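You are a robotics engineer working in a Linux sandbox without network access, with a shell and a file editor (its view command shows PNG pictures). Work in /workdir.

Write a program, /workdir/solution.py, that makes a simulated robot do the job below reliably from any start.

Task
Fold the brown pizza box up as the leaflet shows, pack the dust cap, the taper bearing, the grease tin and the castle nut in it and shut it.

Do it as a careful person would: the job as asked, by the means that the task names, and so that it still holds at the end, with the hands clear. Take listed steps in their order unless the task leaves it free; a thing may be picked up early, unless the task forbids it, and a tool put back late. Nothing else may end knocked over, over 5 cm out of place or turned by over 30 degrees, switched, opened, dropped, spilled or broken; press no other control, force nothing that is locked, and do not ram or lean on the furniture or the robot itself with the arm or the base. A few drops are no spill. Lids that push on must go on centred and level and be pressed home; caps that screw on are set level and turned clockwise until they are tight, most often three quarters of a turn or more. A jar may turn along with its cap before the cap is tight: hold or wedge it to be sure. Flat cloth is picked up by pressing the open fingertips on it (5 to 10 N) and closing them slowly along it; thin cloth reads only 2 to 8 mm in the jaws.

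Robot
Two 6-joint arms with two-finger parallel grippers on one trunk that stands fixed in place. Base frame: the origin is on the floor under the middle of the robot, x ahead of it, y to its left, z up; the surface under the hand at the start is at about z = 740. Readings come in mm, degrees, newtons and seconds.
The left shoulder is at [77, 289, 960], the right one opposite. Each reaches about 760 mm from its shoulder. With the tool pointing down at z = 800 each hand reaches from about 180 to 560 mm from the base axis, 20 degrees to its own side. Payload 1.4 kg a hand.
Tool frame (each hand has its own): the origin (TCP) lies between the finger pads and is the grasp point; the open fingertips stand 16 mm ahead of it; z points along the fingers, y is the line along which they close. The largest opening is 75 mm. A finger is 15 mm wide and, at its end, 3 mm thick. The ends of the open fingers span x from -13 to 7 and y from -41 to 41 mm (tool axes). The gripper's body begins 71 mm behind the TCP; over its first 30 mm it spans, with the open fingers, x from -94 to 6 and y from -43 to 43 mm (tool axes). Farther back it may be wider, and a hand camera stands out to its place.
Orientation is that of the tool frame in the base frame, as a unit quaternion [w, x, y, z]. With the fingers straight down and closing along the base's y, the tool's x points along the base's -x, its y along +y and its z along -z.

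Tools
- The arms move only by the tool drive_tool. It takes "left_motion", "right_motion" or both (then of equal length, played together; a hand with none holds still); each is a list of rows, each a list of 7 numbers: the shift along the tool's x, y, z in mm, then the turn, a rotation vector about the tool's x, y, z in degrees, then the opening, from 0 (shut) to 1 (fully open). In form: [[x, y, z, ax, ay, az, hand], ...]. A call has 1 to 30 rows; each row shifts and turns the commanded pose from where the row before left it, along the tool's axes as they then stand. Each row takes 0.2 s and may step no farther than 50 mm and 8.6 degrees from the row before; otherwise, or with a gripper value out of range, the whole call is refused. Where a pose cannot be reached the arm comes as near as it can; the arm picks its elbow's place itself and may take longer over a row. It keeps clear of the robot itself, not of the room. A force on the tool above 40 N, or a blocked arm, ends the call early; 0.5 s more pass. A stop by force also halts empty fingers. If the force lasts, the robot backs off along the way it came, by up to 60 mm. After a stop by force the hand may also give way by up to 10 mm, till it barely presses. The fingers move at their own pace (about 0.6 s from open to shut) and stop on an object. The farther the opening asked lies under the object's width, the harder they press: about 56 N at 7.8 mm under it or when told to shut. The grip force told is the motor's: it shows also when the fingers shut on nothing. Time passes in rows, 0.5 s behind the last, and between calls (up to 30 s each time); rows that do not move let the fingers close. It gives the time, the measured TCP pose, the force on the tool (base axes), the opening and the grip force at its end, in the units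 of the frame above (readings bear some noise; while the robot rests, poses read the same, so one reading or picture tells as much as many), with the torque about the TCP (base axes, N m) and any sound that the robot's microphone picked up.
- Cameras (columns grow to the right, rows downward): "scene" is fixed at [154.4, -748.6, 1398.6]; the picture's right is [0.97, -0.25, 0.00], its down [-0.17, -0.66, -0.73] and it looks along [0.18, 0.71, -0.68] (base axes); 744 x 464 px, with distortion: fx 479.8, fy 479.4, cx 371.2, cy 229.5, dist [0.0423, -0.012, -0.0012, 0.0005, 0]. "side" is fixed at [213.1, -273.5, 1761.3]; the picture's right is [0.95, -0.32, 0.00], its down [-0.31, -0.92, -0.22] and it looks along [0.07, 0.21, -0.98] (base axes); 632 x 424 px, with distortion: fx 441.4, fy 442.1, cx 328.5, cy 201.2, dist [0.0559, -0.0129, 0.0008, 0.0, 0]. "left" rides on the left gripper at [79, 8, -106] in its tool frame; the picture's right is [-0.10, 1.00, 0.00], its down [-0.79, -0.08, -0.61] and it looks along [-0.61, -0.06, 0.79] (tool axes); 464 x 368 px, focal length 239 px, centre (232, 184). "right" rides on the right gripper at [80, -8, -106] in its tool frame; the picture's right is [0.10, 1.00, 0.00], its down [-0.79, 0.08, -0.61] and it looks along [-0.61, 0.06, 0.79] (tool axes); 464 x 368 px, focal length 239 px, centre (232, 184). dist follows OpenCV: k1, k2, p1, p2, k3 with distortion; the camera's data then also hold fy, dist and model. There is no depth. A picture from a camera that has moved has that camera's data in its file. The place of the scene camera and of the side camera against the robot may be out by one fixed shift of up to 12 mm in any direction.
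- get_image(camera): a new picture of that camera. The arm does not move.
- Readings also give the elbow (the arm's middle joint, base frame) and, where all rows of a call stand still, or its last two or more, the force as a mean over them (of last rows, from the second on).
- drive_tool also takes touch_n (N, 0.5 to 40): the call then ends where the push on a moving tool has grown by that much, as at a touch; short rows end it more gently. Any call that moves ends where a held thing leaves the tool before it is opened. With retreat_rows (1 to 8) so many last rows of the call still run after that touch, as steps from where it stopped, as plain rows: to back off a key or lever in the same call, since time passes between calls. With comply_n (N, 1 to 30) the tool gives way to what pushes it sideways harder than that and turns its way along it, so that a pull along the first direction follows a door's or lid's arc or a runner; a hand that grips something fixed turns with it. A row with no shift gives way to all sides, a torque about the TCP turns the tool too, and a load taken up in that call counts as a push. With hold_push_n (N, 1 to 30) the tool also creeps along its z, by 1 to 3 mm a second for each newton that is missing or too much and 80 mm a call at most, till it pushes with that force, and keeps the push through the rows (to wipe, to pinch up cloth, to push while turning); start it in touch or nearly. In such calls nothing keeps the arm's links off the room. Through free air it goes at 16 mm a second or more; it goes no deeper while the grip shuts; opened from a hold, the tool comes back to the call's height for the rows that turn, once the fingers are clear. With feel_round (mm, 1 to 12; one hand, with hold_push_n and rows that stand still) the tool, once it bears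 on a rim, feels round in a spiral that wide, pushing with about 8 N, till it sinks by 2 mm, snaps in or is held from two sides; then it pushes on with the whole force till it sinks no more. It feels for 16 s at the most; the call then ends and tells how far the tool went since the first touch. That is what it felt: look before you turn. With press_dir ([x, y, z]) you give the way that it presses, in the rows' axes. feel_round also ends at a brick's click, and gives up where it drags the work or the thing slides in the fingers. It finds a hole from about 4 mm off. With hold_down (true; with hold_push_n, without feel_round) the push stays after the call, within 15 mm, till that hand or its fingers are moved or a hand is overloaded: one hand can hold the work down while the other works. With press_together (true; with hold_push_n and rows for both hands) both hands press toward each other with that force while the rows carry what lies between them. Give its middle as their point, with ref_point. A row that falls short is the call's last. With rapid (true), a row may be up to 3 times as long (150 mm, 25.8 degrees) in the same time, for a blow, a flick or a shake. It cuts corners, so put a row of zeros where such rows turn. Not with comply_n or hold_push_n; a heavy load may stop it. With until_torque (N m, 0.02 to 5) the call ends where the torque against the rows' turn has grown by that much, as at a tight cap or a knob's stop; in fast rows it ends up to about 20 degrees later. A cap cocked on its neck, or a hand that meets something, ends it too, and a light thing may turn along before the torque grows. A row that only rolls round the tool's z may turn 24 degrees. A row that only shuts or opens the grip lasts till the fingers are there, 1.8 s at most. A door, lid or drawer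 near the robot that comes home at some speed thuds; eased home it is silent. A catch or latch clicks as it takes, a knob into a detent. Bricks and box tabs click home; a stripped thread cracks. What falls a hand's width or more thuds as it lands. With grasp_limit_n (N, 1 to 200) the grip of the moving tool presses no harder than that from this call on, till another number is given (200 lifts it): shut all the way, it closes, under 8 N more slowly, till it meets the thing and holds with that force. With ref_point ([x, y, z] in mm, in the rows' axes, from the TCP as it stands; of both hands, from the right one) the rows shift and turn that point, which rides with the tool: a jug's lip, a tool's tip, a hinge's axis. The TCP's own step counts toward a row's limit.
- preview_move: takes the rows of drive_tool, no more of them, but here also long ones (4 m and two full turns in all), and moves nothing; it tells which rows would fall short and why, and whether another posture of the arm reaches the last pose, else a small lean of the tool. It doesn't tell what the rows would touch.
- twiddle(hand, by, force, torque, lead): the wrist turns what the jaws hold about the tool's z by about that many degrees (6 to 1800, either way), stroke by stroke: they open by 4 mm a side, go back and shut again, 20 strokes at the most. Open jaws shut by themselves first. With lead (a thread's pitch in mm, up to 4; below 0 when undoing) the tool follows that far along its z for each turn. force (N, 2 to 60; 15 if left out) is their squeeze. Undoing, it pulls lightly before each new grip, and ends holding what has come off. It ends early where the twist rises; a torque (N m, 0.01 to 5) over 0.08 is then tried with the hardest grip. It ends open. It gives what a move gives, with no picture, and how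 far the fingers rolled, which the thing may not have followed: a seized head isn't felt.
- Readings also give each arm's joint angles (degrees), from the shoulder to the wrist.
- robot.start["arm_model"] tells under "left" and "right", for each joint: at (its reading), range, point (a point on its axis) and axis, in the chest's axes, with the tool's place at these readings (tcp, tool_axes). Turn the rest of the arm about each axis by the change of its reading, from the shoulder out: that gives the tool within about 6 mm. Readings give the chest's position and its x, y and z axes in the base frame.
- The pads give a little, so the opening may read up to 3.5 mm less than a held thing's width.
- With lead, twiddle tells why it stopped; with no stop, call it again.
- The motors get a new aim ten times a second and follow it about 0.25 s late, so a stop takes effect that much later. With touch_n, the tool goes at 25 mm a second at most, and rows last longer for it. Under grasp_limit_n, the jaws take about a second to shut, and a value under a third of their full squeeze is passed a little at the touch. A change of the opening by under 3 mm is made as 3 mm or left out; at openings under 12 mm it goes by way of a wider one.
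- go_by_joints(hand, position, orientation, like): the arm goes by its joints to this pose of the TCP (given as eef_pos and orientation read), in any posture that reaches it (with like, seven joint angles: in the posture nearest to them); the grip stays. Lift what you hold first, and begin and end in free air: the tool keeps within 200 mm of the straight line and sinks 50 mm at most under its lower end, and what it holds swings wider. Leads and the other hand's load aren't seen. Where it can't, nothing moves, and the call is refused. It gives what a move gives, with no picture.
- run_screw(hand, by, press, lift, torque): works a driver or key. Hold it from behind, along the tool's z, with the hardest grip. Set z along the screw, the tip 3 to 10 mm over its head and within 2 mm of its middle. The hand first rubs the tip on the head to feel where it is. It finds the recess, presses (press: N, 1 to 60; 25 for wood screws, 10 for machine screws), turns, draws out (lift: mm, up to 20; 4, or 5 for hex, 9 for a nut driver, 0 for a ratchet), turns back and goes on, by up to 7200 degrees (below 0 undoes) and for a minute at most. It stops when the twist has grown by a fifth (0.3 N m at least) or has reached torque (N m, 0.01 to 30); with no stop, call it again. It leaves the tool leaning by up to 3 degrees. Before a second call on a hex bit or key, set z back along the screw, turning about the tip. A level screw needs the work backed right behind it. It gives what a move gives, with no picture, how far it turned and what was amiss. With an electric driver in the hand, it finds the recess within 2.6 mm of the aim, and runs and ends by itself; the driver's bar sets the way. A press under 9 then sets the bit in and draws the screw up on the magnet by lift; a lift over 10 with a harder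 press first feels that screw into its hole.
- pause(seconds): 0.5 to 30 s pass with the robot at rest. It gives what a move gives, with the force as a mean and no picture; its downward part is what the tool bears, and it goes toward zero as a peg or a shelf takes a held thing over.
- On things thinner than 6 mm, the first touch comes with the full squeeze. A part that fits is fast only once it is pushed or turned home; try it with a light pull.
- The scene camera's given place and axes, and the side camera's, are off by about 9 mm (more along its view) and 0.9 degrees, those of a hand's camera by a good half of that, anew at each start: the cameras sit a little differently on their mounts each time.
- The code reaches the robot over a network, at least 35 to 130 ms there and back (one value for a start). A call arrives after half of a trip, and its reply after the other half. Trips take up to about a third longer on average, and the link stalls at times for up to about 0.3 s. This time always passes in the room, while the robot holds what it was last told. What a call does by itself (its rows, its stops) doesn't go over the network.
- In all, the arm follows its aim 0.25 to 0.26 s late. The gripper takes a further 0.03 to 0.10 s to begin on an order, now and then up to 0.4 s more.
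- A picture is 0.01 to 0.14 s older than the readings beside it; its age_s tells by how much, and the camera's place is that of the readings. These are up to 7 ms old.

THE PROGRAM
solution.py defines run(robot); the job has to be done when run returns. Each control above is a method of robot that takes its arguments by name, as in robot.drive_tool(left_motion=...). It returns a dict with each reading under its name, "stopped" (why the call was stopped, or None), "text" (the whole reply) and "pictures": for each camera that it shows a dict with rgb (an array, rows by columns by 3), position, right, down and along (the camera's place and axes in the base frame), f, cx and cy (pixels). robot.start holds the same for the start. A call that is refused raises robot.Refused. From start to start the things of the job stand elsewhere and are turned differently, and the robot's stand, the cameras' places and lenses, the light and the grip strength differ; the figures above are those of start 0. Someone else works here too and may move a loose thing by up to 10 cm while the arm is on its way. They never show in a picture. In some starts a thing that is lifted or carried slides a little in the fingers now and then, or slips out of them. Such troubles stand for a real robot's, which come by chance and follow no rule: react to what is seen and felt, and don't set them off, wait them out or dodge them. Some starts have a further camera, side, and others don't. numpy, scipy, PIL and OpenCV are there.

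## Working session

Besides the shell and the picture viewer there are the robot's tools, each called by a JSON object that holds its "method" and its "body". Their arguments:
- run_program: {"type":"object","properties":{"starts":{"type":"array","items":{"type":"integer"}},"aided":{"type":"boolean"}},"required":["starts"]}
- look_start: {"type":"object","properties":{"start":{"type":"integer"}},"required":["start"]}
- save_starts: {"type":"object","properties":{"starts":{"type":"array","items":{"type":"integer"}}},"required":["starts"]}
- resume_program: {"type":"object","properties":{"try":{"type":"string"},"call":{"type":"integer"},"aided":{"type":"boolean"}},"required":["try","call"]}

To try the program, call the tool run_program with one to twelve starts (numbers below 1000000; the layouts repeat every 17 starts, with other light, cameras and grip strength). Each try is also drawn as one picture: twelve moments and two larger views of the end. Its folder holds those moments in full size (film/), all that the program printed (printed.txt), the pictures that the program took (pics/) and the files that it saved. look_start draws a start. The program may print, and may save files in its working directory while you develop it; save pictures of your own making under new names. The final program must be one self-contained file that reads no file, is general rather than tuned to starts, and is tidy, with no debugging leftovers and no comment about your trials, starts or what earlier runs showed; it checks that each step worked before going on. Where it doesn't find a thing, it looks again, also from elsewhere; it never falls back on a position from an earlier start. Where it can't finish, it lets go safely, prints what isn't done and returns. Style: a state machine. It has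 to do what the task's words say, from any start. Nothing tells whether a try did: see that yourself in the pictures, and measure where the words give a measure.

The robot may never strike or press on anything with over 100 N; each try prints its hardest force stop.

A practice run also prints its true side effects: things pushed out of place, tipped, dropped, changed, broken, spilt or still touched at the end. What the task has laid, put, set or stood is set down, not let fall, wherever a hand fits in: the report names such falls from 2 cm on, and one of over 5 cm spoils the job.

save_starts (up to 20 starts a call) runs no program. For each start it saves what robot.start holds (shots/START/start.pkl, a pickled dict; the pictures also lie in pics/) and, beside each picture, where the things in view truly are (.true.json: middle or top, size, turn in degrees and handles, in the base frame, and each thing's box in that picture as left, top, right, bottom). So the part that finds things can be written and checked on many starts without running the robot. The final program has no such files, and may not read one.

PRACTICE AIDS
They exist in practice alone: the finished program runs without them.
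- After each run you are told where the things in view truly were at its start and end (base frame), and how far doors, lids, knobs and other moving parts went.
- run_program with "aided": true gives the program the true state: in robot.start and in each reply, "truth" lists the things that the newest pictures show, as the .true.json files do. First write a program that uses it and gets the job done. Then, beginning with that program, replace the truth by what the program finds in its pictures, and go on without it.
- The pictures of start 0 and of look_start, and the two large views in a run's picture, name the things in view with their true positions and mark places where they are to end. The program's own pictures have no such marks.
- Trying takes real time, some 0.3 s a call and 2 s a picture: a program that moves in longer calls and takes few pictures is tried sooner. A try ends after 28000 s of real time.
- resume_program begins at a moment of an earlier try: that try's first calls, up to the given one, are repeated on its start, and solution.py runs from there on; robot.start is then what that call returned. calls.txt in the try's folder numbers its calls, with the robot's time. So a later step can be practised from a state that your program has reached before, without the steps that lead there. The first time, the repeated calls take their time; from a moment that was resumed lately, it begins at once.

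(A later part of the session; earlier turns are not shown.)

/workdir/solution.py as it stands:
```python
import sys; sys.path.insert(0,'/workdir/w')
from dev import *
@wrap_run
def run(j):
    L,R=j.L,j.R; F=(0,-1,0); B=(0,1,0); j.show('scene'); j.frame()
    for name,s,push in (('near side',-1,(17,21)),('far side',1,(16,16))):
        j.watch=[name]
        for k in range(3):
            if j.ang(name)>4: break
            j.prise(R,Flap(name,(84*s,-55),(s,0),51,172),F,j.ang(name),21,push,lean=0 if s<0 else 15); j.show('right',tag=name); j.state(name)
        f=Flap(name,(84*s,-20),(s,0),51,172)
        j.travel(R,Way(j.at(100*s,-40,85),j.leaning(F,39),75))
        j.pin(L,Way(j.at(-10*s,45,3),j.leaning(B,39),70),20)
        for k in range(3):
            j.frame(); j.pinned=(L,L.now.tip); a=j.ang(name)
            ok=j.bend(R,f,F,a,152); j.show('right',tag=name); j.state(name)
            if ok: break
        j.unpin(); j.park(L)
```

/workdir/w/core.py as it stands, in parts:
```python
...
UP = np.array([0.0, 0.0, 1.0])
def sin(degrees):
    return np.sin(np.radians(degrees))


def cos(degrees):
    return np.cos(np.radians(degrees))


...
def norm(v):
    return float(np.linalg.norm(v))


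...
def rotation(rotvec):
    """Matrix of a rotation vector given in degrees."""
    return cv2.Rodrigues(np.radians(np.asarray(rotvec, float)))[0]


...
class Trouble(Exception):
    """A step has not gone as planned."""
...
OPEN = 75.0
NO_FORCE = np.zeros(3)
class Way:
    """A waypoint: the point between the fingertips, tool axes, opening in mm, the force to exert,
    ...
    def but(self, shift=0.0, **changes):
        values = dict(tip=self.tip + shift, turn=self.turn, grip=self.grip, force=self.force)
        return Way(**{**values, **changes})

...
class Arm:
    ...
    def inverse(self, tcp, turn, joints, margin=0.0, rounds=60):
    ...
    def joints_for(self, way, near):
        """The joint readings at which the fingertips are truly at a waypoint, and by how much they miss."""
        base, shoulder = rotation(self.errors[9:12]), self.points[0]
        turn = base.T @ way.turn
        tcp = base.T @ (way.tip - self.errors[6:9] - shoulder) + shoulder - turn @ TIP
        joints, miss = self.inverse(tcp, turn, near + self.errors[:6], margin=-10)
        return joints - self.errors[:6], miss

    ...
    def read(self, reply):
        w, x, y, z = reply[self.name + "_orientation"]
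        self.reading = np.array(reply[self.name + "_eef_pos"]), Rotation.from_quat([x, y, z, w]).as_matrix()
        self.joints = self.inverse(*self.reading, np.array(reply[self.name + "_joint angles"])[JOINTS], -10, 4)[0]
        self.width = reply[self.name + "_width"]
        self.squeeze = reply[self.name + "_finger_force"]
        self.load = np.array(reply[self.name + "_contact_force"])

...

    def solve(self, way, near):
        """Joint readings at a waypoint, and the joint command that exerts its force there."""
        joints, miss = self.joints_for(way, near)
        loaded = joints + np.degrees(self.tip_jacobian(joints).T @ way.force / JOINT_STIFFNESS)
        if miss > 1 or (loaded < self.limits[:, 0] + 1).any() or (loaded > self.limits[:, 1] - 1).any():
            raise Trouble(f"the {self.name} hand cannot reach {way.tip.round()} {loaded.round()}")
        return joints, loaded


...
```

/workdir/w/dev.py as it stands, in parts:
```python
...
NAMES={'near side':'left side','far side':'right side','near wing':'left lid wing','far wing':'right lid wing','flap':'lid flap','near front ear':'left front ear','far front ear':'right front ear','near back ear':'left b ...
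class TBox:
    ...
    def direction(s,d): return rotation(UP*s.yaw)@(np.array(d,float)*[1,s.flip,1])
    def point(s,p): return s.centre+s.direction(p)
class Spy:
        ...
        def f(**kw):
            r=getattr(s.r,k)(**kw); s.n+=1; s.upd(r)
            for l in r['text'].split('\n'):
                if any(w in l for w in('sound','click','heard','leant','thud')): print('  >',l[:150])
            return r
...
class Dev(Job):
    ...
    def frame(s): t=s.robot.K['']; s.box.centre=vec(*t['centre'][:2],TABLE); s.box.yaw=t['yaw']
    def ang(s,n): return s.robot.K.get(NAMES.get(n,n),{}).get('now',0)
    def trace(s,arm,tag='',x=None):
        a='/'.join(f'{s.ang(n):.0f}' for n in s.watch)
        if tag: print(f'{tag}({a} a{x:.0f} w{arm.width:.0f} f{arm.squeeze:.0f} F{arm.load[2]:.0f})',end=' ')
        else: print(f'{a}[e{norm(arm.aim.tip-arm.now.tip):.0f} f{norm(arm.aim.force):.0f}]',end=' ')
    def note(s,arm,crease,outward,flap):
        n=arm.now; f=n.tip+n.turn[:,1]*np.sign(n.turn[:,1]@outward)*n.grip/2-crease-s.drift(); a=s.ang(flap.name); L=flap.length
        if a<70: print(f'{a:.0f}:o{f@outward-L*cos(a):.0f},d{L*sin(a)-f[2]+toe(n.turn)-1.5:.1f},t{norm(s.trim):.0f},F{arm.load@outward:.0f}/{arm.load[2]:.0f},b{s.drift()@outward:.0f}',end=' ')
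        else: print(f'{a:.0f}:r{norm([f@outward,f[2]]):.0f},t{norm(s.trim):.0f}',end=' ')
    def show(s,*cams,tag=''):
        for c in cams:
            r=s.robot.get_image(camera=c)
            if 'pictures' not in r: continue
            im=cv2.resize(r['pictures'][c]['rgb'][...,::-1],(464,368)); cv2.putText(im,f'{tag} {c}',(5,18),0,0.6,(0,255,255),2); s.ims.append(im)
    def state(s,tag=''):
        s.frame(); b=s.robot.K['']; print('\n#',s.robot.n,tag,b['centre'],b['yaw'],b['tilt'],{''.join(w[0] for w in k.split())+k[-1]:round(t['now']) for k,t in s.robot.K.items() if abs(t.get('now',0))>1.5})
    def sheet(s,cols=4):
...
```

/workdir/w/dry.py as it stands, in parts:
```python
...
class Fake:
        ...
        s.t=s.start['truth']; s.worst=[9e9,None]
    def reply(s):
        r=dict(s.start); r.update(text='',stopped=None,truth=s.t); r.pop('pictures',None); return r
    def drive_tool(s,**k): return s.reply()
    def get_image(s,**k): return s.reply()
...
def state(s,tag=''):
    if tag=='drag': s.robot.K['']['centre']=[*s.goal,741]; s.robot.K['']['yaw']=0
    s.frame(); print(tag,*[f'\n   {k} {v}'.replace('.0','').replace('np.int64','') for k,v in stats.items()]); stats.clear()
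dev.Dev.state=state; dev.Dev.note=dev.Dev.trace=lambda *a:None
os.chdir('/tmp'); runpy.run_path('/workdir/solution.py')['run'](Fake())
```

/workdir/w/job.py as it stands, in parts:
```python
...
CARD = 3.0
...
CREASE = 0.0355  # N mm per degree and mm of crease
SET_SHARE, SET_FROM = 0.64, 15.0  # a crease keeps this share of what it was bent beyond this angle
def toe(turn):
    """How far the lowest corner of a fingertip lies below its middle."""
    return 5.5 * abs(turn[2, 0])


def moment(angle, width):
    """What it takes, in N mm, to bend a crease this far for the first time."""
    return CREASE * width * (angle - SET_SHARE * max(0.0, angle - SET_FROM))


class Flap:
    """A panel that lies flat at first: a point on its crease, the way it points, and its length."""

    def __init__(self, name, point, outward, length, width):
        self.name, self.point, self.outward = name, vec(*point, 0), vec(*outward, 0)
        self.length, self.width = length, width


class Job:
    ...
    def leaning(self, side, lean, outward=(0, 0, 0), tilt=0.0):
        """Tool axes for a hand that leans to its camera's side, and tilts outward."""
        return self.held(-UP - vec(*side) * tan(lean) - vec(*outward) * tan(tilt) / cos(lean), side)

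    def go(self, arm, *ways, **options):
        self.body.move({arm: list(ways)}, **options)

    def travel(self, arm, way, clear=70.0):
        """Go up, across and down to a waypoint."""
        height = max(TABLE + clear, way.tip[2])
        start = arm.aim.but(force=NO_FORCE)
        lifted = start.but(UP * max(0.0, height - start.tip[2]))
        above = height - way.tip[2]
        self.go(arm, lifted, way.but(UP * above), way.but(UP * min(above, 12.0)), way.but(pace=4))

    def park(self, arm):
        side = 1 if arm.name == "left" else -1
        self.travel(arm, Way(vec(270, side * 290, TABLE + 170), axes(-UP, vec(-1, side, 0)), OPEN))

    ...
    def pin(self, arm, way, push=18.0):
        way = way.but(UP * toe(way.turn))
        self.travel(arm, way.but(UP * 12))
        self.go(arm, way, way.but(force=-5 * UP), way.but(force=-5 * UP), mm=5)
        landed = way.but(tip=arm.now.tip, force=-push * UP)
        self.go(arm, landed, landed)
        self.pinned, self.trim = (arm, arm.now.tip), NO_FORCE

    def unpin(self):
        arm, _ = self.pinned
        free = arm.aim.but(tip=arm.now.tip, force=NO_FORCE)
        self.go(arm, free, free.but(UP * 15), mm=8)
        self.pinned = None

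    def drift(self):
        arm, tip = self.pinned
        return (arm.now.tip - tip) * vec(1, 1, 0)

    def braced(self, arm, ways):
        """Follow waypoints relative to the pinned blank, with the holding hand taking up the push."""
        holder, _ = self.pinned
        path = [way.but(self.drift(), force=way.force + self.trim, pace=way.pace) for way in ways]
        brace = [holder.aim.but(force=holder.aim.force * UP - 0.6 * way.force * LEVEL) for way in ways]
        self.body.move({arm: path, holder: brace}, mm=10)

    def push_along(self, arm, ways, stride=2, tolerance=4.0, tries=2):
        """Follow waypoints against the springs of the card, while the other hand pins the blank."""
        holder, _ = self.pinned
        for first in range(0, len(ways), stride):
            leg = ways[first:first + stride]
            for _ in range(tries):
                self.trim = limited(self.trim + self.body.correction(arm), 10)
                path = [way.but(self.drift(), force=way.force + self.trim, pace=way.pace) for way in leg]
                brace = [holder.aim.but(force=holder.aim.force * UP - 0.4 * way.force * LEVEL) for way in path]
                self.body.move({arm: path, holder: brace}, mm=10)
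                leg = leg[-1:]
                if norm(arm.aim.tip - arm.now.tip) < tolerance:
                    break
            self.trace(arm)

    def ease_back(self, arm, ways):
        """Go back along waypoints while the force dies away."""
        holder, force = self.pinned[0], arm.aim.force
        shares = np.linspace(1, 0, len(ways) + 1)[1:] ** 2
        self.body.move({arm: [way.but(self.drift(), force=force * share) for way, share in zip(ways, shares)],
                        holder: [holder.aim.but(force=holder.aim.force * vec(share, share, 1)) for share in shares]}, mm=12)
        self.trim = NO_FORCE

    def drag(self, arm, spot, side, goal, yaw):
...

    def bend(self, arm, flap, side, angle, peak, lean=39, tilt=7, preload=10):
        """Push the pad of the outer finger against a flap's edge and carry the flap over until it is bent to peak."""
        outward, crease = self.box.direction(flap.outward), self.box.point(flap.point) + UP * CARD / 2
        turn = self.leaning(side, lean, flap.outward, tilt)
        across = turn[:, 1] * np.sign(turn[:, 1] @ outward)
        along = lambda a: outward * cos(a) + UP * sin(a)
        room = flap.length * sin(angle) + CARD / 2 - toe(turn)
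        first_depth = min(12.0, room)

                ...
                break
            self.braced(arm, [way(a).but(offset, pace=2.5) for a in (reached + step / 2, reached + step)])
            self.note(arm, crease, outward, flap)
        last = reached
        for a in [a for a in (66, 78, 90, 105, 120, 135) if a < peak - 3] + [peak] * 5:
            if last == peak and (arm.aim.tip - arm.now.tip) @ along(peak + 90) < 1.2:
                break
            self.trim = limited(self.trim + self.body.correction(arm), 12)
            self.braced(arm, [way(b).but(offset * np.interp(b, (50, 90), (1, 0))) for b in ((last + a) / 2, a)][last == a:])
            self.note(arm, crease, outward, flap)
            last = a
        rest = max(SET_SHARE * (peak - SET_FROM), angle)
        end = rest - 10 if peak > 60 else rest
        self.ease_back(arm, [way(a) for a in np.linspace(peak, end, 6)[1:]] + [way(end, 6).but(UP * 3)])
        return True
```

{"method": "resume_program", "body": {"try": "034_start7", "call": 17, "aided": true}}

```text
start 7: the program ran to its end; ended at 53 s after 19 calls; force stops 0; side effects: kit box is still touched; kit box left side is still touched; picture: runs/035_start7/film.png
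truly, at the start (base frame, mm): brown pizza box middle [433.0, -53.0, 741.0], turned 0.0 degrees; dust cap middle [291.0, -372.0, 749.0], turned -15.0 degrees; brown pizza box inside top [433.0, -51.0, 743.0], turned 0.0 degrees; taper bearing middle [398.0, -391.0, 749.0], turned -2.0 degrees; grease tin middle [548.0, 400.0, 749.0], turned -127.0 degrees; castle nut middle [306.0, 323.0, 749.0], turned 110.0 degrees; brown pizza box left front ear middle [323.0, -167.0, 741.0], turned to -0.0 degrees (shut 90.0, open 0.0); brown pizza box wall top middle [433.0, -196.0, 741.0], turned to -0.0 degrees (shut 90.0, open 0.0); brown pizza box front wall middle [433.0, -168.0, 741.0], turned to -0.0 degrees (shut 90.0, open 0.0); brown pizza box inner wall middle [432.0, -225.0, 741.0], turned to -0.0 degrees (shut 90.0, open 0.0); brown pizza box left side middle [323.0, -52.0, 741.0], turned to 0.0 degrees (shut 90.0, open 0.0); brown pizza box left back ear middle [324.0, 62.0, 741.0], turned to 0.0 degrees (shut 90.0, open 0.0); brown pizza box right front ear middle [542.0, -168.0, 741.0], turned to -0.0 degrees (shut 90.0, open 0.0); brown pizza box left lid wing middle [335.0, 175.0, 741.0], turned to 0.0 degrees (shut 90.0, open 0.0); brown pizza box back wall middle [434.0, 62.0, 741.0], turned to -0.0 degrees (shut 90.0, open 0.0); brown pizza box right side middle [543.0, -53.0, 741.0], turned to 0.0 degrees (shut 90.0, open 0.0)
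truly, at the end (base frame, mm): brown pizza box middle [387.0, -63.0, 741.0], turned 0.0 degrees; dust cap middle [291.0, -372.0, 749.0], turned -15.0 degrees; brown pizza box inside top [387.0, -61.0, 743.0], turned 0.0 degrees; taper bearing middle [398.0, -391.0, 749.0], turned -2.0 degrees; grease tin middle [548.0, 400.0, 749.0], turned -127.0 degrees; castle nut middle [306.0, 323.0, 749.0], turned 110.0 degrees; brown pizza box left side middle [288.0, -63.0, 763.0], turned to 56.1 degrees (shut 90.0, open 0.0); brown pizza box back wall middle [386.0, 52.0, 741.0], turned to 0.0 degrees (shut 90.0, open 0.0); brown pizza box left front ear middle [289.0, -178.0, 763.0], turned to 0.0 degrees (shut 90.0, open 0.0); brown pizza box right back ear middle [496.0, 51.0, 742.0], turned to 0.0 degrees (shut 90.0, open 0.0); brown pizza box right side middle [496.0, -63.0, 742.0], turned to 0.1 degrees (shut 90.0, open 0.0); brown pizza box front wall middle [387.0, -178.0, 742.0], turned to 0.0 degrees (shut 90.0, open 0.0); brown pizza box left back ear middle [288.0, 51.0, 763.0], turned to 0.1 degrees (shut 90.0, open 0.0); brown pizza box wall top middle [387.0, -207.0, 742.0], turned to -0.0 degrees (shut 90.0, open 0.0); brown pizza box inner wall middle [387.0, -235.0, 742.0], turned to -0.0 degrees (shut 90.0, open 0.0); brown pizza box lid middle [386.0, 161.0, 741.0], turned to -0.0 degrees (shut 90.0, open 0.0)
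truly, parts that move: brown pizza box left front ear turns from 90 (shut) to 0 (open) degrees: -0 at the start, -0 to -0 on the way, 0 at the end; brown pizza box wall top turns from 90 (shut) to 0 (open) degrees: -0 at the start, -0 to -0 on the way, -0 at the end; brown pizza box front wall turns from 90 (shut) to 0 (open) degrees: -0 at the start, -0 to -0 on the way, 0 at the end; brown pizza box inner wall turns from 90 (shut) to 0 (open) degrees: -0 at the start, -0 to -0 on the way, -0 at the end; brown pizza box left side turns from 90 (shut) to 0 (open) degrees: 0 at the start, 0 to 56.1 on the way, 56.1 at the end; brown pizza box left back ear turns from 90 (shut) to 0 (open) degrees: 0 at the start, 0 to 0.1 on the way, 0.1 at the end; brown pizza box right front ear turns from 90 (shut) to 0 (open) degrees: -0 at the start, -0 to -0 on the way, 0 at the end; brown pizza box left lid wing turns from 90 (shut) to 0 (open) degrees: 0 at the start, 0 to 0 on the way, 0 at the end
8:o4,d7.0,t0,F0/2,b-0 8:o-10,d6.2,t0,F8/-1,b5 11:o-10,d5.8,t0,F6/-3,b4 18:o-11,d5.8,t0,F8/-4,b4 25:o-11,d5.5,t0,F7/-4,b3 31:o-11,d5.3,t0,F6/-4,b3 36:o-11,d5.3,t0,F7/-4,b2 47:o-12,d5.4,t0,F10/-1,b1 56:o-11,d7.7,t0,F5/-3,b0 
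ERR TypeError('slice indices must be integers or None or have an __index__ method') [('run', 16), ('bend', 203)]

# 19 end [387.0, -63.0, 741.0] 0.0 0 {'lse': 56}
```

```bash
cd /workdir; sed -i 's/\[last == a:\]/[int(last == a):]/' w/job.py; python3 w/dry.py runs/035_start7/last.pkl 2>&1 | grep -A3 ERR | cut -c1-250
```

```text
(no output)
```

{"method": "resume_program", "body": {"try": "034_start7", "call": 17, "aided": true}}

```text
start 7: the program ran to its end; ended at 158 s after 84 calls; force stops 0; side effects: none; picture: runs/036_start7/film.png
truly, at the start (base frame, mm): brown pizza box middle [433.0, -53.0, 741.0], turned 0.0 degrees; dust cap middle [291.0, -372.0, 749.0], turned -15.0 degrees; brown pizza box inside top [433.0, -51.0, 743.0], turned 0.0 degrees; taper bearing middle [398.0, -391.0, 749.0], turned -2.0 degrees; grease tin middle [548.0, 400.0, 749.0], turned -127.0 degrees; castle nut middle [306.0, 323.0, 749.0], turned 110.0 degrees; brown pizza box left front ear middle [323.0, -167.0, 741.0], turned to -0.0 degrees (shut 90.0, open 0.0); brown pizza box wall top middle [433.0, -196.0, 741.0], turned to -0.0 degrees (shut 90.0, open 0.0); brown pizza box front wall middle [433.0, -168.0, 741.0], turned to -0.0 degrees (shut 90.0, open 0.0); brown pizza box inner wall middle [432.0, -225.0, 741.0], turned to -0.0 degrees (shut 90.0, open 0.0); brown pizza box left side middle [323.0, -52.0, 741.0], turned to 0.0 degrees (shut 90.0, open 0.0); brown pizza box left back ear middle [324.0, 62.0, 741.0], turned to 0.0 degrees (shut 90.0, open 0.0); brown pizza box right front ear middle [542.0, -168.0, 741.0], turned to -0.0 degrees (shut 90.0, open 0.0); brown pizza box left lid wing middle [335.0, 175.0, 741.0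], turned to 0.0 degrees (shut 90.0, open 0.0); brown pizza box back wall middle [434.0, 62.0, 741.0], turned to -0.0 degrees (shut 90.0, open 0.0); brown pizza box right side middle [543.0, -53.0, 741.0], turned to 0.0 degrees (shut 90.0, open 0.0)
truly, at the end (base frame, mm): brown pizza box middle [392.0, -63.0, 742.0], turned 0.0 degrees; dust cap middle [291.0, -372.0, 749.0], turned -15.0 degrees; brown pizza box inside top [392.0, -62.0, 743.0], turned 0.0 degrees; taper bearing middle [398.0, -391.0, 749.0], turned -2.0 degrees; grease tin middle [548.0, 400.0, 749.0], turned -127.0 degrees; castle nut middle [306.0, 323.0, 749.0], turned 110.0 degrees; brown pizza box right side middle [501.0, -64.0, 742.0], turned to 1.0 degrees (shut 90.0, open 0.0); brown pizza box right front ear middle [500.0, -179.0, 742.0], turned to 0.0 degrees (shut 90.0, open 0.0); brown pizza box front wall middle [391.0, -178.0, 742.0], turned to 0.0 degrees (shut 90.0, open 0.0); brown pizza box wall top middle [390.0, -207.0, 742.0], turned to -0.0 degrees (shut 90.0, open 0.0); brown pizza box right back ear middle [502.0, 50.0, 742.0], turned to 0.0 degrees (shut 90.0, open 0.0); brown pizza box left side middle [303.0, -63.0, 767.0], turned to 79.1 degrees (shut 90.0, open 0.0); brown pizza box inner wall middle [390.0, -235.0, 742.0], turned to -0.0 degrees (shut 90.0, open 0.0); brown pizza box back wall middle [392.0, 51.0, 742.0], turned to 0.0 degrees (shut 90.0, open 0.0); brown pizza box left front ear middle [301.0, -178.0, 766.0], turned to -1.2 degrees (shut 90.0, open 0.0); brown pizza box left back ear middle [303.0, 52.0, 766.0], turned to -1.2 degrees (shut 90.0, open 0.0)
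truly, parts that move: brown pizza box left front ear turns from 90 (shut) to 0 (open) degrees: -0 at the start, -11 to -0 on the way, -1.2 at the end; brown pizza box wall top turns from 90 (shut) to 0 (open) degrees: -0 at the start, -0 to -0 on the way, -0 at the end; brown pizza box front wall turns from 90 (shut) to 0 (open) degrees: -0 at the start, -0 to -0 on the way, 0 at the end; brown pizza box inner wall turns from 90 (shut) to 0 (open) degrees: -0 at the start, -0 to -0 on the way, -0 at the end; brown pizza box left side turns from 90 (shut) to 0 (open) degrees: 0 at the start, 0 to 139.9 on the way, 79.1 at the end; brown pizza box left back ear turns from 90 (shut) to 0 (open) degrees: 0 at the start, -11 to 0.1 on the way, -1.2 at the end; brown pizza box right front ear turns from 90 (shut) to 0 (open) degrees: -0 at the start, -0 to -0 on the way, 0 at the end; brown pizza box left lid wing turns from 90 (shut) to 0 (open) degrees: 0 at the start, 0 to 0 on the way, 0 at the end
8:o4,d6.7,t0,F0/3,b0 8:o-9,d6.0,t0,F10/2,b5 12:o-10,d5.3,t0,F8/-3,b4 20:o-10,d5.1,t0,F7/-4,b3 27:o-10,d5.1,t0,F8/-5,b3 34:o-9,d5.1,t0,F6/-4,b2 42:o-10,d4.9,t0,F7/-4,b1 55:o-9,d5.1,t0,F7/-3,b1 59:o-8,d5.2,t4,F5/2,b0 67:o-8,d8.8,t8,F9/2,b-0 79:r39,t11 87:r37,t12 114:r39,t12 132:r39,t10 137:r30,t9 138:r31,t10 139:r31,t11 140:r32,t12 140:r32,t12 
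# 27 near side [386.0, -62.0, 741.0] -1.0 0 {'lse': 79}
closed(0 a21 w71 f12 F20) r(0 a20 w36 f0 F18) 
# 35 far side [387.0, -62.0, 742.0] -1.0 0 {'lse': 79}
closed(0 a21 w72 f16 F20) r(0 a21 w48 f0 F20) 
# 41 far side [388.0, -62.0, 742.0] -1.0 0 {'lse': 79}
closed(0 a22 w72 f9 F21) r(0 a17 w32 f0 F17) 
# 47 far side [391.0, -63.0, 742.0] 0.0 0 {'lse': 79}
0:o6,d-1.6,t0,F-2/1,b-0 0:o-5,d2.1,t0,F5/11,b5 0:o-5,d1.6,t0,F8/9,b5 0:o-7,d0.7,t0,F9/3,b5 0:o-7,d0.6,t0,F10/3,b5 0:o-7,d0.7,t0,F10/4,b5 0:o-7,d0.6,t0,F10/4,b4 0:o-7,d0.1,t0,F12/-0,b4 0:o-7,d0.3,t0,F3/-1,b5 0:o-7,d0.1,t0,F10/-0,b4 0:o-7,d0.3,t0,F11/-0,b4 0:o-7,d0.2,t0,F4/-1,b4 0:o-6,d0.2,t0,F2/0,b4 0:o-7,d0.1,t0,F11/0,b5 1:o-7,d0.5,t0,F3/-1,b4 0:o-7,d0.2,t0,F9/-1,b4 0:o-7,d0.2,t0,F5/-2,b4 1:o-55,d-31.3,t4,F7/-2,b4 1:o-47,d-38.7,t5,F4/-1,b3 1:o-51,d-39.8,t6,F2/-2,b3 1:o-64,d-33.8,t6,F4/-0,b4 1:o-70,d-28.1,t6,F6/-1,b4 1:o-74,d-21.3,t7,F1/1,b3 1:o-78,d-13.1,t7,F3/-2,b2 
# 78 far side [392.0, -63.0, 741.0] 0.0 0 {'lse': 79}

# 84 end [392.0, -63.0, 742.0] 0.0 0 {'lse': 79}
```

```bash
cd /workdir
python3 - <<'E'
s=open('/workdir/w/job.py').read()
a=s.index("    def push_along("); b=s.index("    def ease_back")
s=s[:a]+s[b:]
a=s.index("    def bend(")
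s=s[:a]+'''    def bend(self, arm, flap, side, angle, peak, lean=39, tilt=7):
        """Push the pad of the outer finger against a flap's edge and carry the flap over until it is bent to peak."""
        outward, crease = self.box.direction(flap.outward), self.box.point(flap.point) + UP * CARD / 2
        turn = self.leaning(side, lean, flap.outward, tilt)
        across = turn[:, 1] * np.sign(turn[:, 1] @ outward)
        along = lambda a: outward * cos(a) + UP * sin(a)
        room = flap.length * sin(angle) + CARD / 2
        first_depth, preload = min(12.0, room), np.interp(angle, (10, 25, 55), (10, 7, 0))

        def corner(a, back=0.0):
            """The lowest corner of the outer fingertip, from the crease."""
            face, depth = max(a, 90 - tilt), np.interp(a, (60, 95), (first_depth, 11))
            return flap.length * along(a) - depth * along(face) + (CARD / 2 * sin(a) + back) * along(face - 90)

        def way(a, back=0.0):
            grip = np.interp(a, (60, 110), (OPEN, 36))
            lift = 1.2 * resistance(a, angle, flap.width) / norm(corner(a))
            force = lift * along(a + 90) - np.interp(a, (50, 80), (preload, 0)) * along(a)
            return Way(crease + corner(a, back) + UP * toe(turn) - across * grip / 2, turn, grip,
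                       NO_FORCE if back else force, 2.5 if a < 45 else 7)

        def finger():
            now = arm.now
            return now.tip + across * now.grip / 2 - UP * toe(turn) - self.drift() - crease

        self.travel(arm, way(angle, 6).but(UP * 5))
        self.go(arm, way(angle, 6).but(pace=2))
        self.braced(arm, [way(angle).but(force=way(angle).force * share - 3 * UP * (room < 10)) for share in (0.3, 0.6, 1, 1)])
        self.note(arm, crease, outward, flap)
        offset = (finger() - corner(angle)) * (preload > 3)
        angles = np.arange(0.0, 175.0, 0.5)
        bearings = [np.arctan2(corner(a) @ UP, corner(a) @ outward) for a in angles]
        reached, asked, extra = angle, angle, 0.0
        for _ in range(30):
            at = finger() - offset * np.interp(reached, (60, 130), (1, 0.3))
            before, reached = reached, np.interp(np.arctan2(at @ UP, at @ outward), bearings, angles)
            stray = (at - corner(reached)) @ along(reached)
            if reached < 70 and (stray < -12 or offset @ outward < -22):
                self.ease_back(arm, [way(before, 10).but(UP * 10)] * 2)
                print("slip", end=" ")
                return False
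            if reached > peak - 1.5:
                break
            extra = np.clip(extra + np.clip(0.3 * (asked - reached), -2, 2), -3, 10)
            asked = min(peak, reached + np.interp(reached, (10, 60), (6, 15)))
            shift = finger() - corner(reached) - np.clip(stray, -3, 3) * (reached > 60) * along(reached)
            self.braced(arm, [way(a).but(shift, force=way(a).force + extra * along(a + 90), pace=way(a).pace)
                              for a in ((reached + asked) / 2, asked)])
            self.note(arm, crease, outward, flap, reached, extra)
        rest = max(SET_SHARE * (peak - SET_FROM), angle)
        self.ease_back(arm, [way(a) for a in np.linspace(peak, rest - 10, 6)[1:]] + [way(rest - 10, 6).but(UP * 3)])
        return True

    def heave(self, arm, hold, pivot, axis, peak):
        """Take a standing wall by its faces and tip the blank up about the crease of the pinned flap."""
        self.travel(arm, hold, clear=80)
        self.go(arm, *[hold.but(grip=0)] * 3, grasp_limit_n=25)
        hold = arm.now.but(grip=0)

        def way(a):
            turn = rotation(axis * a)
            return Way(pivot + turn @ (hold.tip - pivot), turn @ hold.turn, 0, 2 * sin(2 * a) * UP)

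        self.go(arm, *[way(a) for a in np.linspace(0, peak, 13)[1:]])
        self.trace(arm)
        rest = SET_SHARE * (peak - SET_FROM)
        self.go(arm, *[way(a) for a in np.linspace(peak, rest + 3, 7)[1:]])
        self.unpin(45)
        self.go(arm, *[way(a) for a in np.linspace(rest + 3, 0, 7)[1:]])
        free = way(0).but(grip=30)
        self.go(arm, free, free, free.but(UP * 45))
'''
s=s.replace("def unpin(self):","def unpin(self, height=15):").replace("free.but(UP * 15), mm=8)","free.but(UP * 15), free.but(UP * height, pace=30), mm=8)")
s=s.replace("force=way.force + self.trim, pace=way.pace)","pace=way.pace)").replace("\n        self.trim = NO_FORCE","").replace("self.pinned, self.trim = (arm, arm.now.tip), NO_FORCE","self.pinned = arm, arm.now.tip")
a=s.index("def moment("); b=s.index("class Flap")
s=s[:a]+'''def resistance(angle, rest, width):
    """The moment, in N mm, that it takes to bend a crease from its rest to this angle."""
    return CREASE * width * (angle - max(rest, SET_SHARE * (angle - SET_FROM)))


'''+s[b:]
open('/workdir/w/job.py','w').write(s)
s=open('/workdir/w/dev.py').read()
a=s.index("    def note("); b=s.index("    def show(")
s=s[:a]+'''    def note(s,arm,crease,outward,flap,reached=0,extra=0):
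        n=arm.now; f=n.tip+n.turn[:,1]*np.sign(n.turn[:,1]@outward)*n.grip/2-crease-s.drift()-UP*toe(n.turn); a=s.ang(flap.name); L=flap.length
        print(f'({reached:.0f}) {a:.0f}:'+(f'd{L*sin(a)-f[2]-1.5:.0f}' if a<70 else f'r{norm([f@outward,f[2]]):.0f}')+f'x{extra:.0f}',end=' ')
'''+s[b:]
open('/workdir/w/dev.py','w').write(s)
E
cat > solution.py <<'E'
import sys; sys.path.insert(0,'/workdir/w')
from dev import *
F=(0,-1,0); B=(0,1,0)
def stand(j,name,s):
    L,R=j.L,j.R; f=Flap(name,(84*s,-20),(s,0),51,172); peak=150
    j.travel(R,Way(j.at(100*s,-40,85),j.leaning(F,39),75))
    j.pin(L,Way(j.at(-10*s,45,3),j.leaning(B,39),70),20)
    for k in range(4):
        j.frame(); j.pinned=(L,L.now.tip); a=j.ang(name)
        ok=j.bend(R,f,F,a,peak); j.show('right',tag=name); j.state(name)
        if ok and j.ang(name)>84: break
        if ok: peak+=(87-j.ang(name))/.64
    j.unpin(70)
@wrap_run
def run(j):
    L,R=j.L,j.R; j.show('scene'); j.frame()
    stand(j,'near side',-1); j.watch=['near side','far side']
    j.pin(L,Way(j.at(104,30,3),j.leaning(B,39),0),20)
    a=j.ang('near side')
    j.heave(R,Way(j.at(-85.5-24*cos(a),-30,26),j.leaning(F,39,(-1,0,0),90-a),30),j.at(85.5,0,1.5),j.box.direction((0,1,0)),48); j.show('right','scene'); j.state('heave')
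    stand(j,'far side',1); j.park(L); j.park(R)
E
python3 - <<'E'
s=open('/workdir/w/dry.py').read()
s=s.replace("    if tag=='drag'","    for k in ('near side','far side'):\n        if tag==k: s.robot.K[dev.NAMES[k]]={'now':86}\n    if tag=='heave': s.robot.K['right side']={'now':20}\n    if tag=='drag'").replace("def reply(s):","def reply(s):\n        s.t=[]")
open('/workdir/w/dry.py','w').write(s)
E
python3 w/dry.py runs/034_start7/last.pkl 2>&1 | cut -c1-250
```

```text
near side 
   right {'margin': [28, (3), [280, -76, 749]], 'elbow': 72, 'plat': [40, [280, -76, 762]], 'table': [33, [280, -76, 749]], 'hands': [24, [350, -79, 768]]} 
   left {'margin': [22, (4), [273, 290, 911]], 'elbow': 99, 'plat': [89, [273, 290, 911]], 'table': [31, [395, -15, 746]], 'hands': [24, [395, -15, 746]]}

ERR Trouble('the right hand cannot reach [351. -89. 871.] [ 17.  46.  72.  87.  41. -65.]') [('run', 20), ('heave', 211), ('go', 43), ('move', 19), ('plan', 207), ('solve', 30), ('solve', 175)]
end 
   left {'margin': [43, (4), [488, -34, 810]], 'elbow': 61, 'plat': [172, [395, -15, 746]], 'table': [31, [488, -34, 746]], 'hands': [20, [395, -15, 789]]} 
   right {'margin': [10, (4), [342, -89, 863]], 'elbow': 82, 'plat': [63, [295, -87, 766]], 'table': [50, [295, -87, 766]], 'hands': [47, [342, -89, 863]]}
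```

```bash
cd /workdir; python3 - <<'E'
s=open('/workdir/w/job.py').read()
s=s.replace('''            turn = rotation(axis * a)
            return Way(pivot + turn @ (hold.tip - pivot), turn @ hold.turn, 0, 2 * sin(2 * a) * UP)''','''            tip = pivot + rotation(axis * a) @ (hold.tip - pivot)
            return Way(tip, rotation(axis * a * 0.8) @ hold.turn, 0, 2 * sin(2 * a) * UP)''')
open('/workdir/w/job.py','w').write(s)
E
sed -i 's/-30,26),j.leaning(F,39,(-1,0,0),90-a),30),j.at(85.5,0,1.5),j.box.direction((0,1,0)),48)/-50,26),j.leaning(F,43,(-1,0,0),90-a),30),j.at(85.5,0,1.5),j.box.direction((0,1,0)),46)/' solution.py;  python3 w/dry.py runs/034_start7/last.pkl 2>&1 | cut -c1-250 | tail -n +4
```

```text
heave 
   left {'margin': [43, (4), [488, -34, 810]], 'elbow': 61, 'plat': [172, [395, -15, 746]], 'table': [31, [488, -34, 746]], 'hands': [20, [395, -15, 789]]} 
   right {'margin': [2, (4), [364, -109, 883]], 'elbow': 75, 'plat': [61, [294, -107, 766]], 'table': [40, [294, -107, 766]], 'hands': [66, [364, -109, 883]]}
far side 
   right {'margin': [24, (4), [482, -83, 810]], 'elbow': 61, 'plat': [68, [294, -107, 825]], 'table': [40, [482, -83, 755]], 'hands': [24, [414, -81, 768]]} 
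   left {'margin': [43, (4), [488, -34, 810]], 'elbow': 61, 'plat': [152, [375, -15, 754]], 'table': [31, [375, -15, 746]], 'hands': [23, [488, -34, 810]]}
end 
   left {'margin': [22, (4), [270, 290, 910]], 'elbow': 92, 'plat': [86, [270, 290, 910]], 'table': [31, [375, -15, 746]], 'hands': [20, [375, -15, 789]]} 
   right {'margin': [12, (4), [454, -82, 910]], 'elbow': 60, 'plat': [86, [270, -290, 910]], 'table': [105, [454, -82, 820]], 'hands': [279, [454, -82, 910]]}
```

{"method": "resume_program", "body": {"try": "034_start7", "call": 17, "aided": true}}

```text
start 7: the program ran to its end; ended at 91 s after 46 calls; force stops 0; side effects: kit box right side is still touched; kit box left side is still touched; picture: runs/037_start7/film.png
truly, at the start (base frame, mm): brown pizza box middle [433.0, -53.0, 741.0], turned 0.0 degrees; dust cap middle [291.0, -372.0, 749.0], turned -15.0 degrees; brown pizza box inside top [433.0, -51.0, 743.0], turned 0.0 degrees; taper bearing middle [398.0, -391.0, 749.0], turned -2.0 degrees; grease tin middle [548.0, 400.0, 749.0], turned -127.0 degrees; castle nut middle [306.0, 323.0, 749.0], turned 110.0 degrees; brown pizza box left front ear middle [323.0, -167.0, 741.0], turned to -0.0 degrees (shut 90.0, open 0.0); brown pizza box wall top middle [433.0, -196.0, 741.0], turned to -0.0 degrees (shut 90.0, open 0.0); brown pizza box front wall middle [433.0, -168.0, 741.0], turned to -0.0 degrees (shut 90.0, open 0.0); brown pizza box inner wall middle [432.0, -225.0, 741.0], turned to -0.0 degrees (shut 90.0, open 0.0); brown pizza box left side middle [323.0, -52.0, 741.0], turned to 0.0 degrees (shut 90.0, open 0.0); brown pizza box left back ear middle [324.0, 62.0, 741.0], turned to 0.0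 degrees (shut 90.0, open 0.0); brown pizza box right front ear middle [542.0, -168.0, 741.0], turned to -0.0 degrees (shut 90.0, open 0.0); brown pizza box left lid wing middle [335.0, 175.0, 741.0], turned to 0.0 degrees (shut 90.0, open 0.0); brown pizza box back wall middle [434.0, 62.0, 741.0], turned to -0.0 degrees (shut 90.0, open 0.0); brown pizza box right side middle [543.0, -53.0, 741.0], turned to 0.0 degrees (shut 90.0, open 0.0)
truly, at the end (base frame, mm): brown pizza box middle [386.0, -62.0, 741.0], turned 0.0 degrees; dust cap middle [291.0, -372.0, 749.0], turned -15.0 degrees; brown pizza box inside top [386.0, -61.0, 743.0], turned 0.0 degrees; taper bearing middle [398.0, -391.0, 749.0], turned -2.0 degrees; grease tin middle [548.0, 400.0, 749.0], turned -127.0 degrees; castle nut middle [306.0, 323.0, 749.0], turned 110.0 degrees; brown pizza box right side middle [496.0, -63.0, 741.0], turned to -0.0 degrees (shut 90.0, open 0.0); brown pizza box left front ear middle [287.0, -174.0, 766.0], turned to -27.9 degrees (shut 90.0, open 0.0); brown pizza box left side middle [302.0, -62.0, 767.0], turned to 87.9 degrees (shut 90.0, open 0.0); brown pizza box right back ear middle [496.0, 52.0, 742.0], turned to 0.1 degrees (shut 90.0, open 0.0); brown pizza box front wall middle [386.0, -177.0, 742.0], turned to 0.0 degrees (shut 90.0, open 0.0); brown pizza box wall top middle [386.0, -206.0, 742.0], turned to -0.0 degrees (shut 90.0, open 0.0); brown pizza box back wall middle [387.0, 52.0, 741.0], turned to 0.0 degrees (shut 90.0, open 0.0); brown pizza box inner wall middle [386.0, -235.0, 742.0], turned to -0.0 degrees (shut 90.0, open 0.0); brown pizza box right front ear middle [496.0, -178.0, 742.0], turned to 0.0 degrees (shut 90.0, open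 0.0); brown pizza box left back ear middle [288.0, 49.0, 766.0], turned to -27.9 degrees (shut 90.0, open 0.0)
truly, parts that move: brown pizza box left front ear turns from 90 (shut) to 0 (open) degrees: -0 at the start, -61.7 to -0 on the way, -27.9 at the end; brown pizza box wall top turns from 90 (shut) to 0 (open) degrees: -0 at the start, -0 to -0 on the way, -0 at the end; brown pizza box front wall turns from 90 (shut) to 0 (open) degrees: -0 at the start, -0 to -0 on the way, 0 at the end; brown pizza box inner wall turns from 90 (shut) to 0 (open) degrees: -0 at the start, -0 to -0 on the way, -0 at the end; brown pizza box left side turns from 90 (shut) to 0 (open) degrees: 0 at the start, 0 to 155.9 on the way, 87.9 at the end; brown pizza box left back ear turns from 90 (shut) to 0 (open) degrees: 0 at the start, -61.6 to 0.1 on the way, -27.9 at the end; brown pizza box right front ear turns from 90 (shut) to 0 (open) degrees: -0 at the start, -0 to -0 on the way, 0 at the end; brown pizza box left lid wing turns from 90 (shut) to 0 (open) degrees: 0 at the start, 0 to 0 on the way, 0 at the end
(0) 8:d6x0 (8) 16:d5x0 (17) 24:d6x-1 (25) 32:d5x-1 (35) 44:d5x-1 (47) 50:d4x-2 (53) 68:d5x0 (70) 89:r45x-1 (91) 107:r49x-3 (112) 124:r52x-3 (129) 136:r52x-3 (143) 140:r51x-2 (146) 142:r51x-1 (148) 142:r51x-1 (148) 143:r52x-0 
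# 24 near side [387.0, -63.0, 741.0] 0.0 0 {'lse': 81, 'lfer': -4, 'lber': -4}
(0) 82:r42x0 (81) 102:r44x0 (102) 119:r45x-2 (120) 137:r48x-3 (140) 144:r40x-3 (147) 149:r38x-1 (153) 154:r39x1 (157) 156:r40x1 
# 36 near side [387.0, -63.0, 741.0] 0.0 0 {'lse': 89, 'lfer': -28, 'lber': -28}

ERR Trouble('the right hand cannot reach [ 364. -113.  877.] [ 13.  46.  72.  90.  41. -71.]') [('run', 20), ('heave', 211), ('go', 43), ('move', 224), ('plan', 207), ('solve', 175)]

# 46 end [386.0, -62.0, 741.0] 0.0 0 {'lse': 88, 'lfer': -28, 'lber': -28}
```

```bash
cd /workdir; sed -n '52,58p' runs/037_start7/calls.txt | tr '\n' ';'; python3 - <<'E'
s=open('/workdir/w/job.py').read()
s=s.replace('''        self.go(arm, *[way(a) for a in np.linspace(0, peak, 13)[1:]])
''','''        while not arm.reaches(way(peak)):
            peak -= 2
        self.go(arm, *[way(a) for a in np.linspace(0, peak, 13)[1:]])
''').replace("axis * a * 0.8","axis * a * 0.75")
open('/workdir/w/job.py','w').write(s)
s=open('/workdir/w/core.py').read()
s=s.replace('''    def solve(self, way, near):''','''    def reaches(self, way, margin=3.0):
        joints, miss = self.joints_for(way, self.aim_joints)
        return miss < 1 and (joints > self.limits[:, 0] + margin).all() and (joints < self.limits[:, 1] - margin).all()

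    def solve(self, way, near):''')
open('/workdir/w/core.py','w').write(s)
E
sed -i "s/stand(j,'near side',-1); //" solution.py
```

```text
52 77.1 s drive_tool;53 77.2 s get_image;54 79.4 s drive_tool;55 82.0 s drive_tool;56 83.6 s drive_tool;57 85.0 s drive_tool;58 87.3 s drive_tool;
```

{"method": "resume_program", "body": {"try": "037_start7", "call": 54, "aided": true}}

```text
start 7: the program ran to its end; ended at 188 s after 80 calls; force stops 0; side effects: none; picture: runs/038_start7/film.png
truly, at the start (base frame, mm): brown pizza box middle [433.0, -53.0, 741.0], turned 0.0 degrees; dust cap middle [291.0, -372.0, 749.0], turned -15.0 degrees; brown pizza box inside top [433.0, -51.0, 743.0], turned 0.0 degrees; taper bearing middle [398.0, -391.0, 749.0], turned -2.0 degrees; grease tin middle [548.0, 400.0, 749.0], turned -127.0 degrees; castle nut middle [306.0, 323.0, 749.0], turned 110.0 degrees; brown pizza box left front ear middle [323.0, -167.0, 741.0], turned to -0.0 degrees (shut 90.0, open 0.0); brown pizza box wall top middle [433.0, -196.0, 741.0], turned to -0.0 degrees (shut 90.0, open 0.0); brown pizza box front wall middle [433.0, -168.0, 741.0], turned to -0.0 degrees (shut 90.0, open 0.0); brown pizza box inner wall middle [432.0, -225.0, 741.0], turned to -0.0 degrees (shut 90.0, open 0.0); brown pizza box left side middle [323.0, -52.0, 741.0], turned to 0.0 degrees (shut 90.0, open 0.0); brown pizza box left back ear middle [324.0, 62.0, 741.0], turned to 0.0 degrees (shut 90.0, open 0.0); brown pizza box right front ear middle [542.0, -168.0, 741.0], turned to -0.0 degrees (shut 90.0, open 0.0); brown pizza box left lid wing middle [335.0, 175.0, 741.0], turned to 0.0 degrees (shut 90.0, open 0.0); brown pizza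 box back wall middle [434.0, 62.0, 741.0], turned to -0.0 degrees (shut 90.0, open 0.0); brown pizza box right side middle [543.0, -53.0, 741.0], turned to 0.0 degrees (shut 90.0, open 0.0)
truly, at the end (base frame, mm): brown pizza box middle [374.0, -70.0, 742.0], turned -8.0 degrees; dust cap middle [291.0, -372.0, 749.0], turned -15.0 degrees; brown pizza box inside top [374.0, -68.0, 743.0], turned -8.0 degrees; taper bearing middle [398.0, -391.0, 749.0], turned -2.0 degrees; grease tin middle [548.0, 400.0, 749.0], turned -127.0 degrees; castle nut middle [306.0, 323.0, 749.0], turned 110.0 degrees; brown pizza box left front ear middle [260.0, -166.0, 766.0], turned to -27.9 degrees (shut 90.0, open 0.0); brown pizza box inner wall middle [350.0, -240.0, 742.0], turned to -0.0 degrees (shut 90.0, open 0.0); brown pizza box wall top middle [354.0, -212.0, 742.0], turned to -0.0 degrees (shut 90.0, open 0.0); brown pizza box left lid wing middle [308.0, 170.0, 742.0], turned to 0.0 degrees (shut 90.0, open 0.0); brown pizza box front wall middle [358.0, -183.0, 742.0], turned to 0.1 degrees (shut 90.0, open 0.0); brown pizza box lid flap middle [420.0, 256.0, 741.0], turned to 0.0 degrees (shut 90.0, open 0.0); brown pizza box right front ear middle [449.0, -197.0, 766.0], turned to -1.3 degrees (shut 90.0, open 0.0); brown pizza box lid middle [406.0, 152.0, 742.0], turned to -0.0 degrees (shut 90.0, open 0.0); brown pizza box left side middle [289.0, -58.0, 767.0], turned to 86.2 degrees (shut 90.0, open 0.0); brown pizza box left back ear middle [292.0, 54.0, 766.0], turned to -27.9 degrees (shut 90.0, open 0.0)
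truly, parts that move: brown pizza box left front ear turns from 90 (shut) to 0 (open) degrees: -0 at the start, -61.7 to -0 on the way, -27.9 at the end; brown pizza box wall top turns from 90 (shut) to 0 (open) degrees: -0 at the start, -0 to -0 on the way, -0 at the end; brown pizza box front wall turns from 90 (shut) to 0 (open) degrees: -0 at the start, -0 to 2.2 on the way, 0.1 at the end; brown pizza box inner wall turns from 90 (shut) to 0 (open) degrees: -0 at the start, -0 to -0 on the way, -0 at the end; brown pizza box left side turns from 90 (shut) to 0 (open) degrees: 0 at the start, 0 to 155.9 on the way, 86.2 at the end; brown pizza box left back ear turns from 90 (shut) to 0 (open) degrees: 0 at the start, -61.6 to 0.1 on the way, -27.9 at the end; brown pizza box right front ear turns from 90 (shut) to 0 (open) degrees: -0 at the start, -2 to -0 on the way, -1.3 at the end; brown pizza box left lid wing turns from 90 (shut) to 0 (open) degrees: 0 at the start, 0 to 0 on the way, 0 at the end
78/41[e5 f2] 
# 13 heave [387.0, -65.0, 742.0] -1.0 0 {'lse': 86, 'lfer': -28, 'lber': -28, 'rse': 17}
(0) 14:d13x0 (17) 14:d13x0 (16) 14:d13x2 (16) 14:d13x4 (17) 16:d12x6 (20) 21:d13x7 (25) 27:d13x8 (31) 31:d13x9 (36) 34:d13x10 (39) 35:d14x10 (40) 36:d14x10 (41) 37:d14x10 (42) 37:d14x10 (43) 38:d14x10 (44) 39:d14x10 (45) 41:d14x10 (47) 42:d14x10 (48) 42:d14x10 (49) 44:d14x10 (51) 48:d14x10 (54) 80:r20x10 (92) 85:r14x8 (131) 84:r17x6 slip 
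# 44 far side [378.0, -67.0, 741.0] -6.0 0 {'lse': 86, 'lfer': -28, 'lber': -28, 'rse': 79}
(0) 45:d-2x0 (79) 45:d-3x-0 (110) 45:d9x-2 (148) 45:d22x-3 
# 52 far side [379.0, -67.0, 741.0] -6.0 0 {'lse': 86, 'lfer': -28, 'lber': -28, 'rse': 45}
(0) 46:d12x0 (46) 60:d12x-0 (61) 75:r37x-1 (79) 86:r37x-2 (96) 96:r35x-3 (108) 113:r32x-2 (127) 135:r31x-3 (147) 135:r18x-3 (157) 88:r6x-1 slip 
# 65 far side [374.0, -70.0, 741.0] -8.0 0 {'lse': 86, 'lfer': -28, 'lber': -28, 'rse': 107}
(0) 72:r41x0 (106) 72:r42x0 (134) 72:r47x-2 (163) 72:r51x-3 slip 
# 73 far side [374.0, -70.0, 741.0] -8.0 0 {'lse': 86, 'lfer': -28, 'lber': -28, 'rse': 72}

# 80 end [374.0, -70.0, 742.0] -8.0 0 {'lse': 86, 'lfer': -28, 'lber': -28, 'rse': 72}
```

```bash
cd /workdir; ls runs/038_start7/film; grep -n "get_image" runs/038_start7/calls.txt | tr '\n' ';'
```

```text
00_28s.png
01_40s.png
02_58s.png
03_69s.png
04_80s.png
05_90s.png
06_108s.png
07_121s.png
08_142s.png
09_159s.png
10_187s.png
11_188s.png
10:10 15.6 s get_image;11:11 15.8 s get_image;17:17 27.7 s get_image;18:18 27.8 s get_image;41:41 63.2 s get_image;53:53 77.2 s get_image;55:55 79.5 s get_image;66:66 100.8 s get_image;67:67 100.9 s get_image;98:98 141.7 s get_image;106:106 152.2 s get_image;119:119 167.5 s get_image;127:127 177.3 s get_image;131:131 187.3 s get_image;132:132 187.4 s get_image;133:133 187.5 s get_image;134:134 187.6 s get_image;
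```

View /workdir/runs/038_start7/film.png

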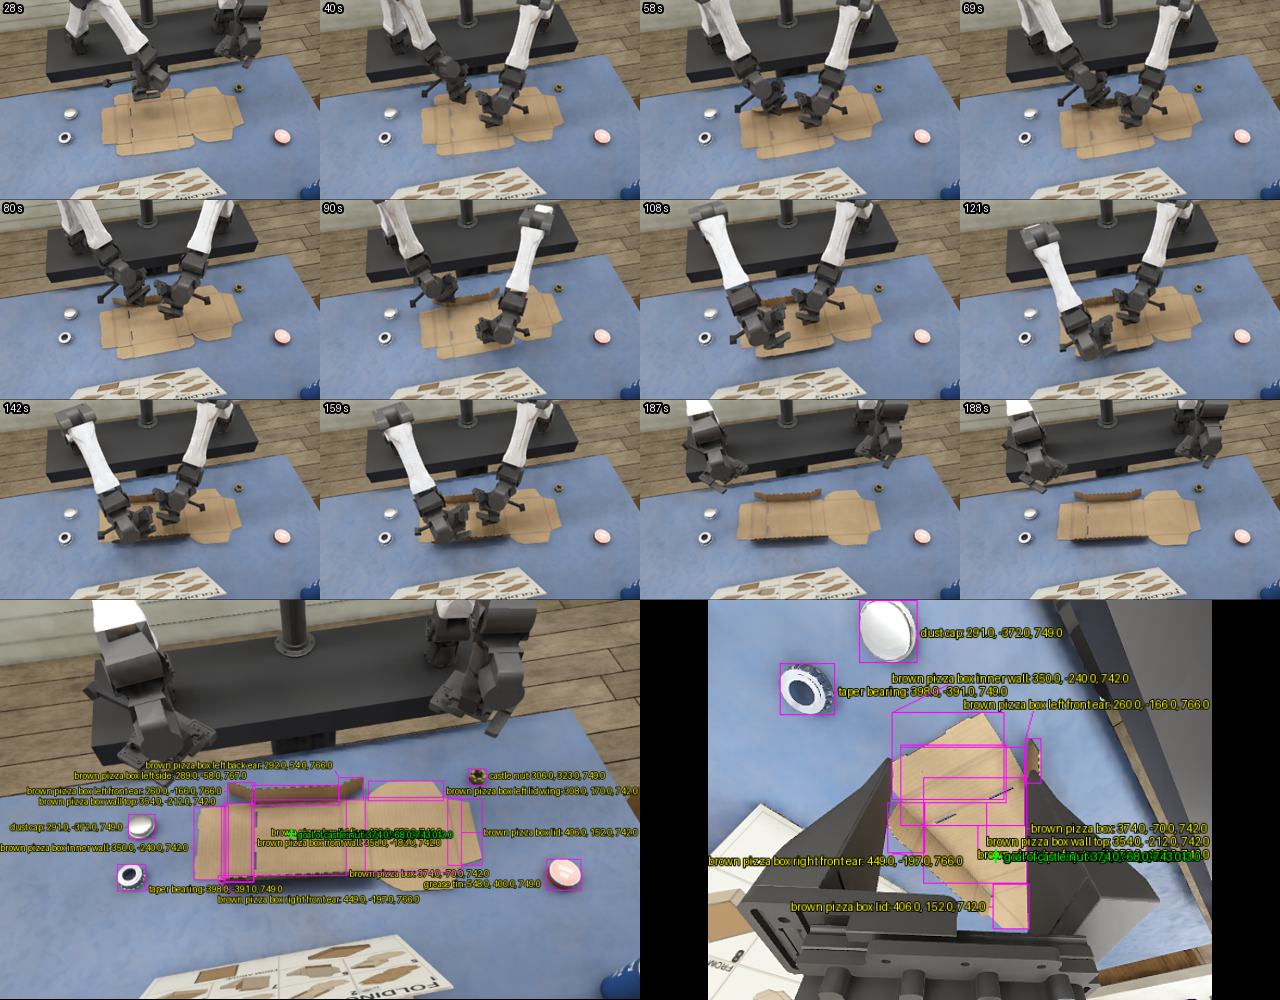

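```bash
cd /workdir; python3 - <<'E'
s=open('/workdir/w/dev.py').read()
s=s.replace("    def show(",'''    def note2(s,arm,crease,outward,flap,reached=0,extra=0):
        c=arm.inverse(*arm.command,arm.aim_joints,-10)[0]
        print(f'{s.ang(flap.name):.0f} tip',(arm.now.tip-crease).round(),'miss',(arm.aim.tip-arm.now.tip).round(),'FF',arm.aim.force.round(),'F',arm.load.round(),'dq',c-arm.joints)
        if s.robot.n>18: raise Trouble('enough')
    def show(''')
s=s.replace("        s.frame(); b=s.robot.K['']; print","        s.robot.get_image(camera='scene'); s.frame(); b=s.robot.K['']; print")
open('/workdir/w/dev.py','w').write(s)
s=open('/workdir/solution.py').read()
a=s.index("@wrap_run")
open('/workdir/solution.py','w').write(s[:a]+'''@wrap_run
def run(j):
    L,R=j.L,j.R; j.show('scene'); j.frame(); j.note=j.note2
    stand(j,'far side',1); j.park(L); j.park(R)
''')
E
```

```text
(no output)
```

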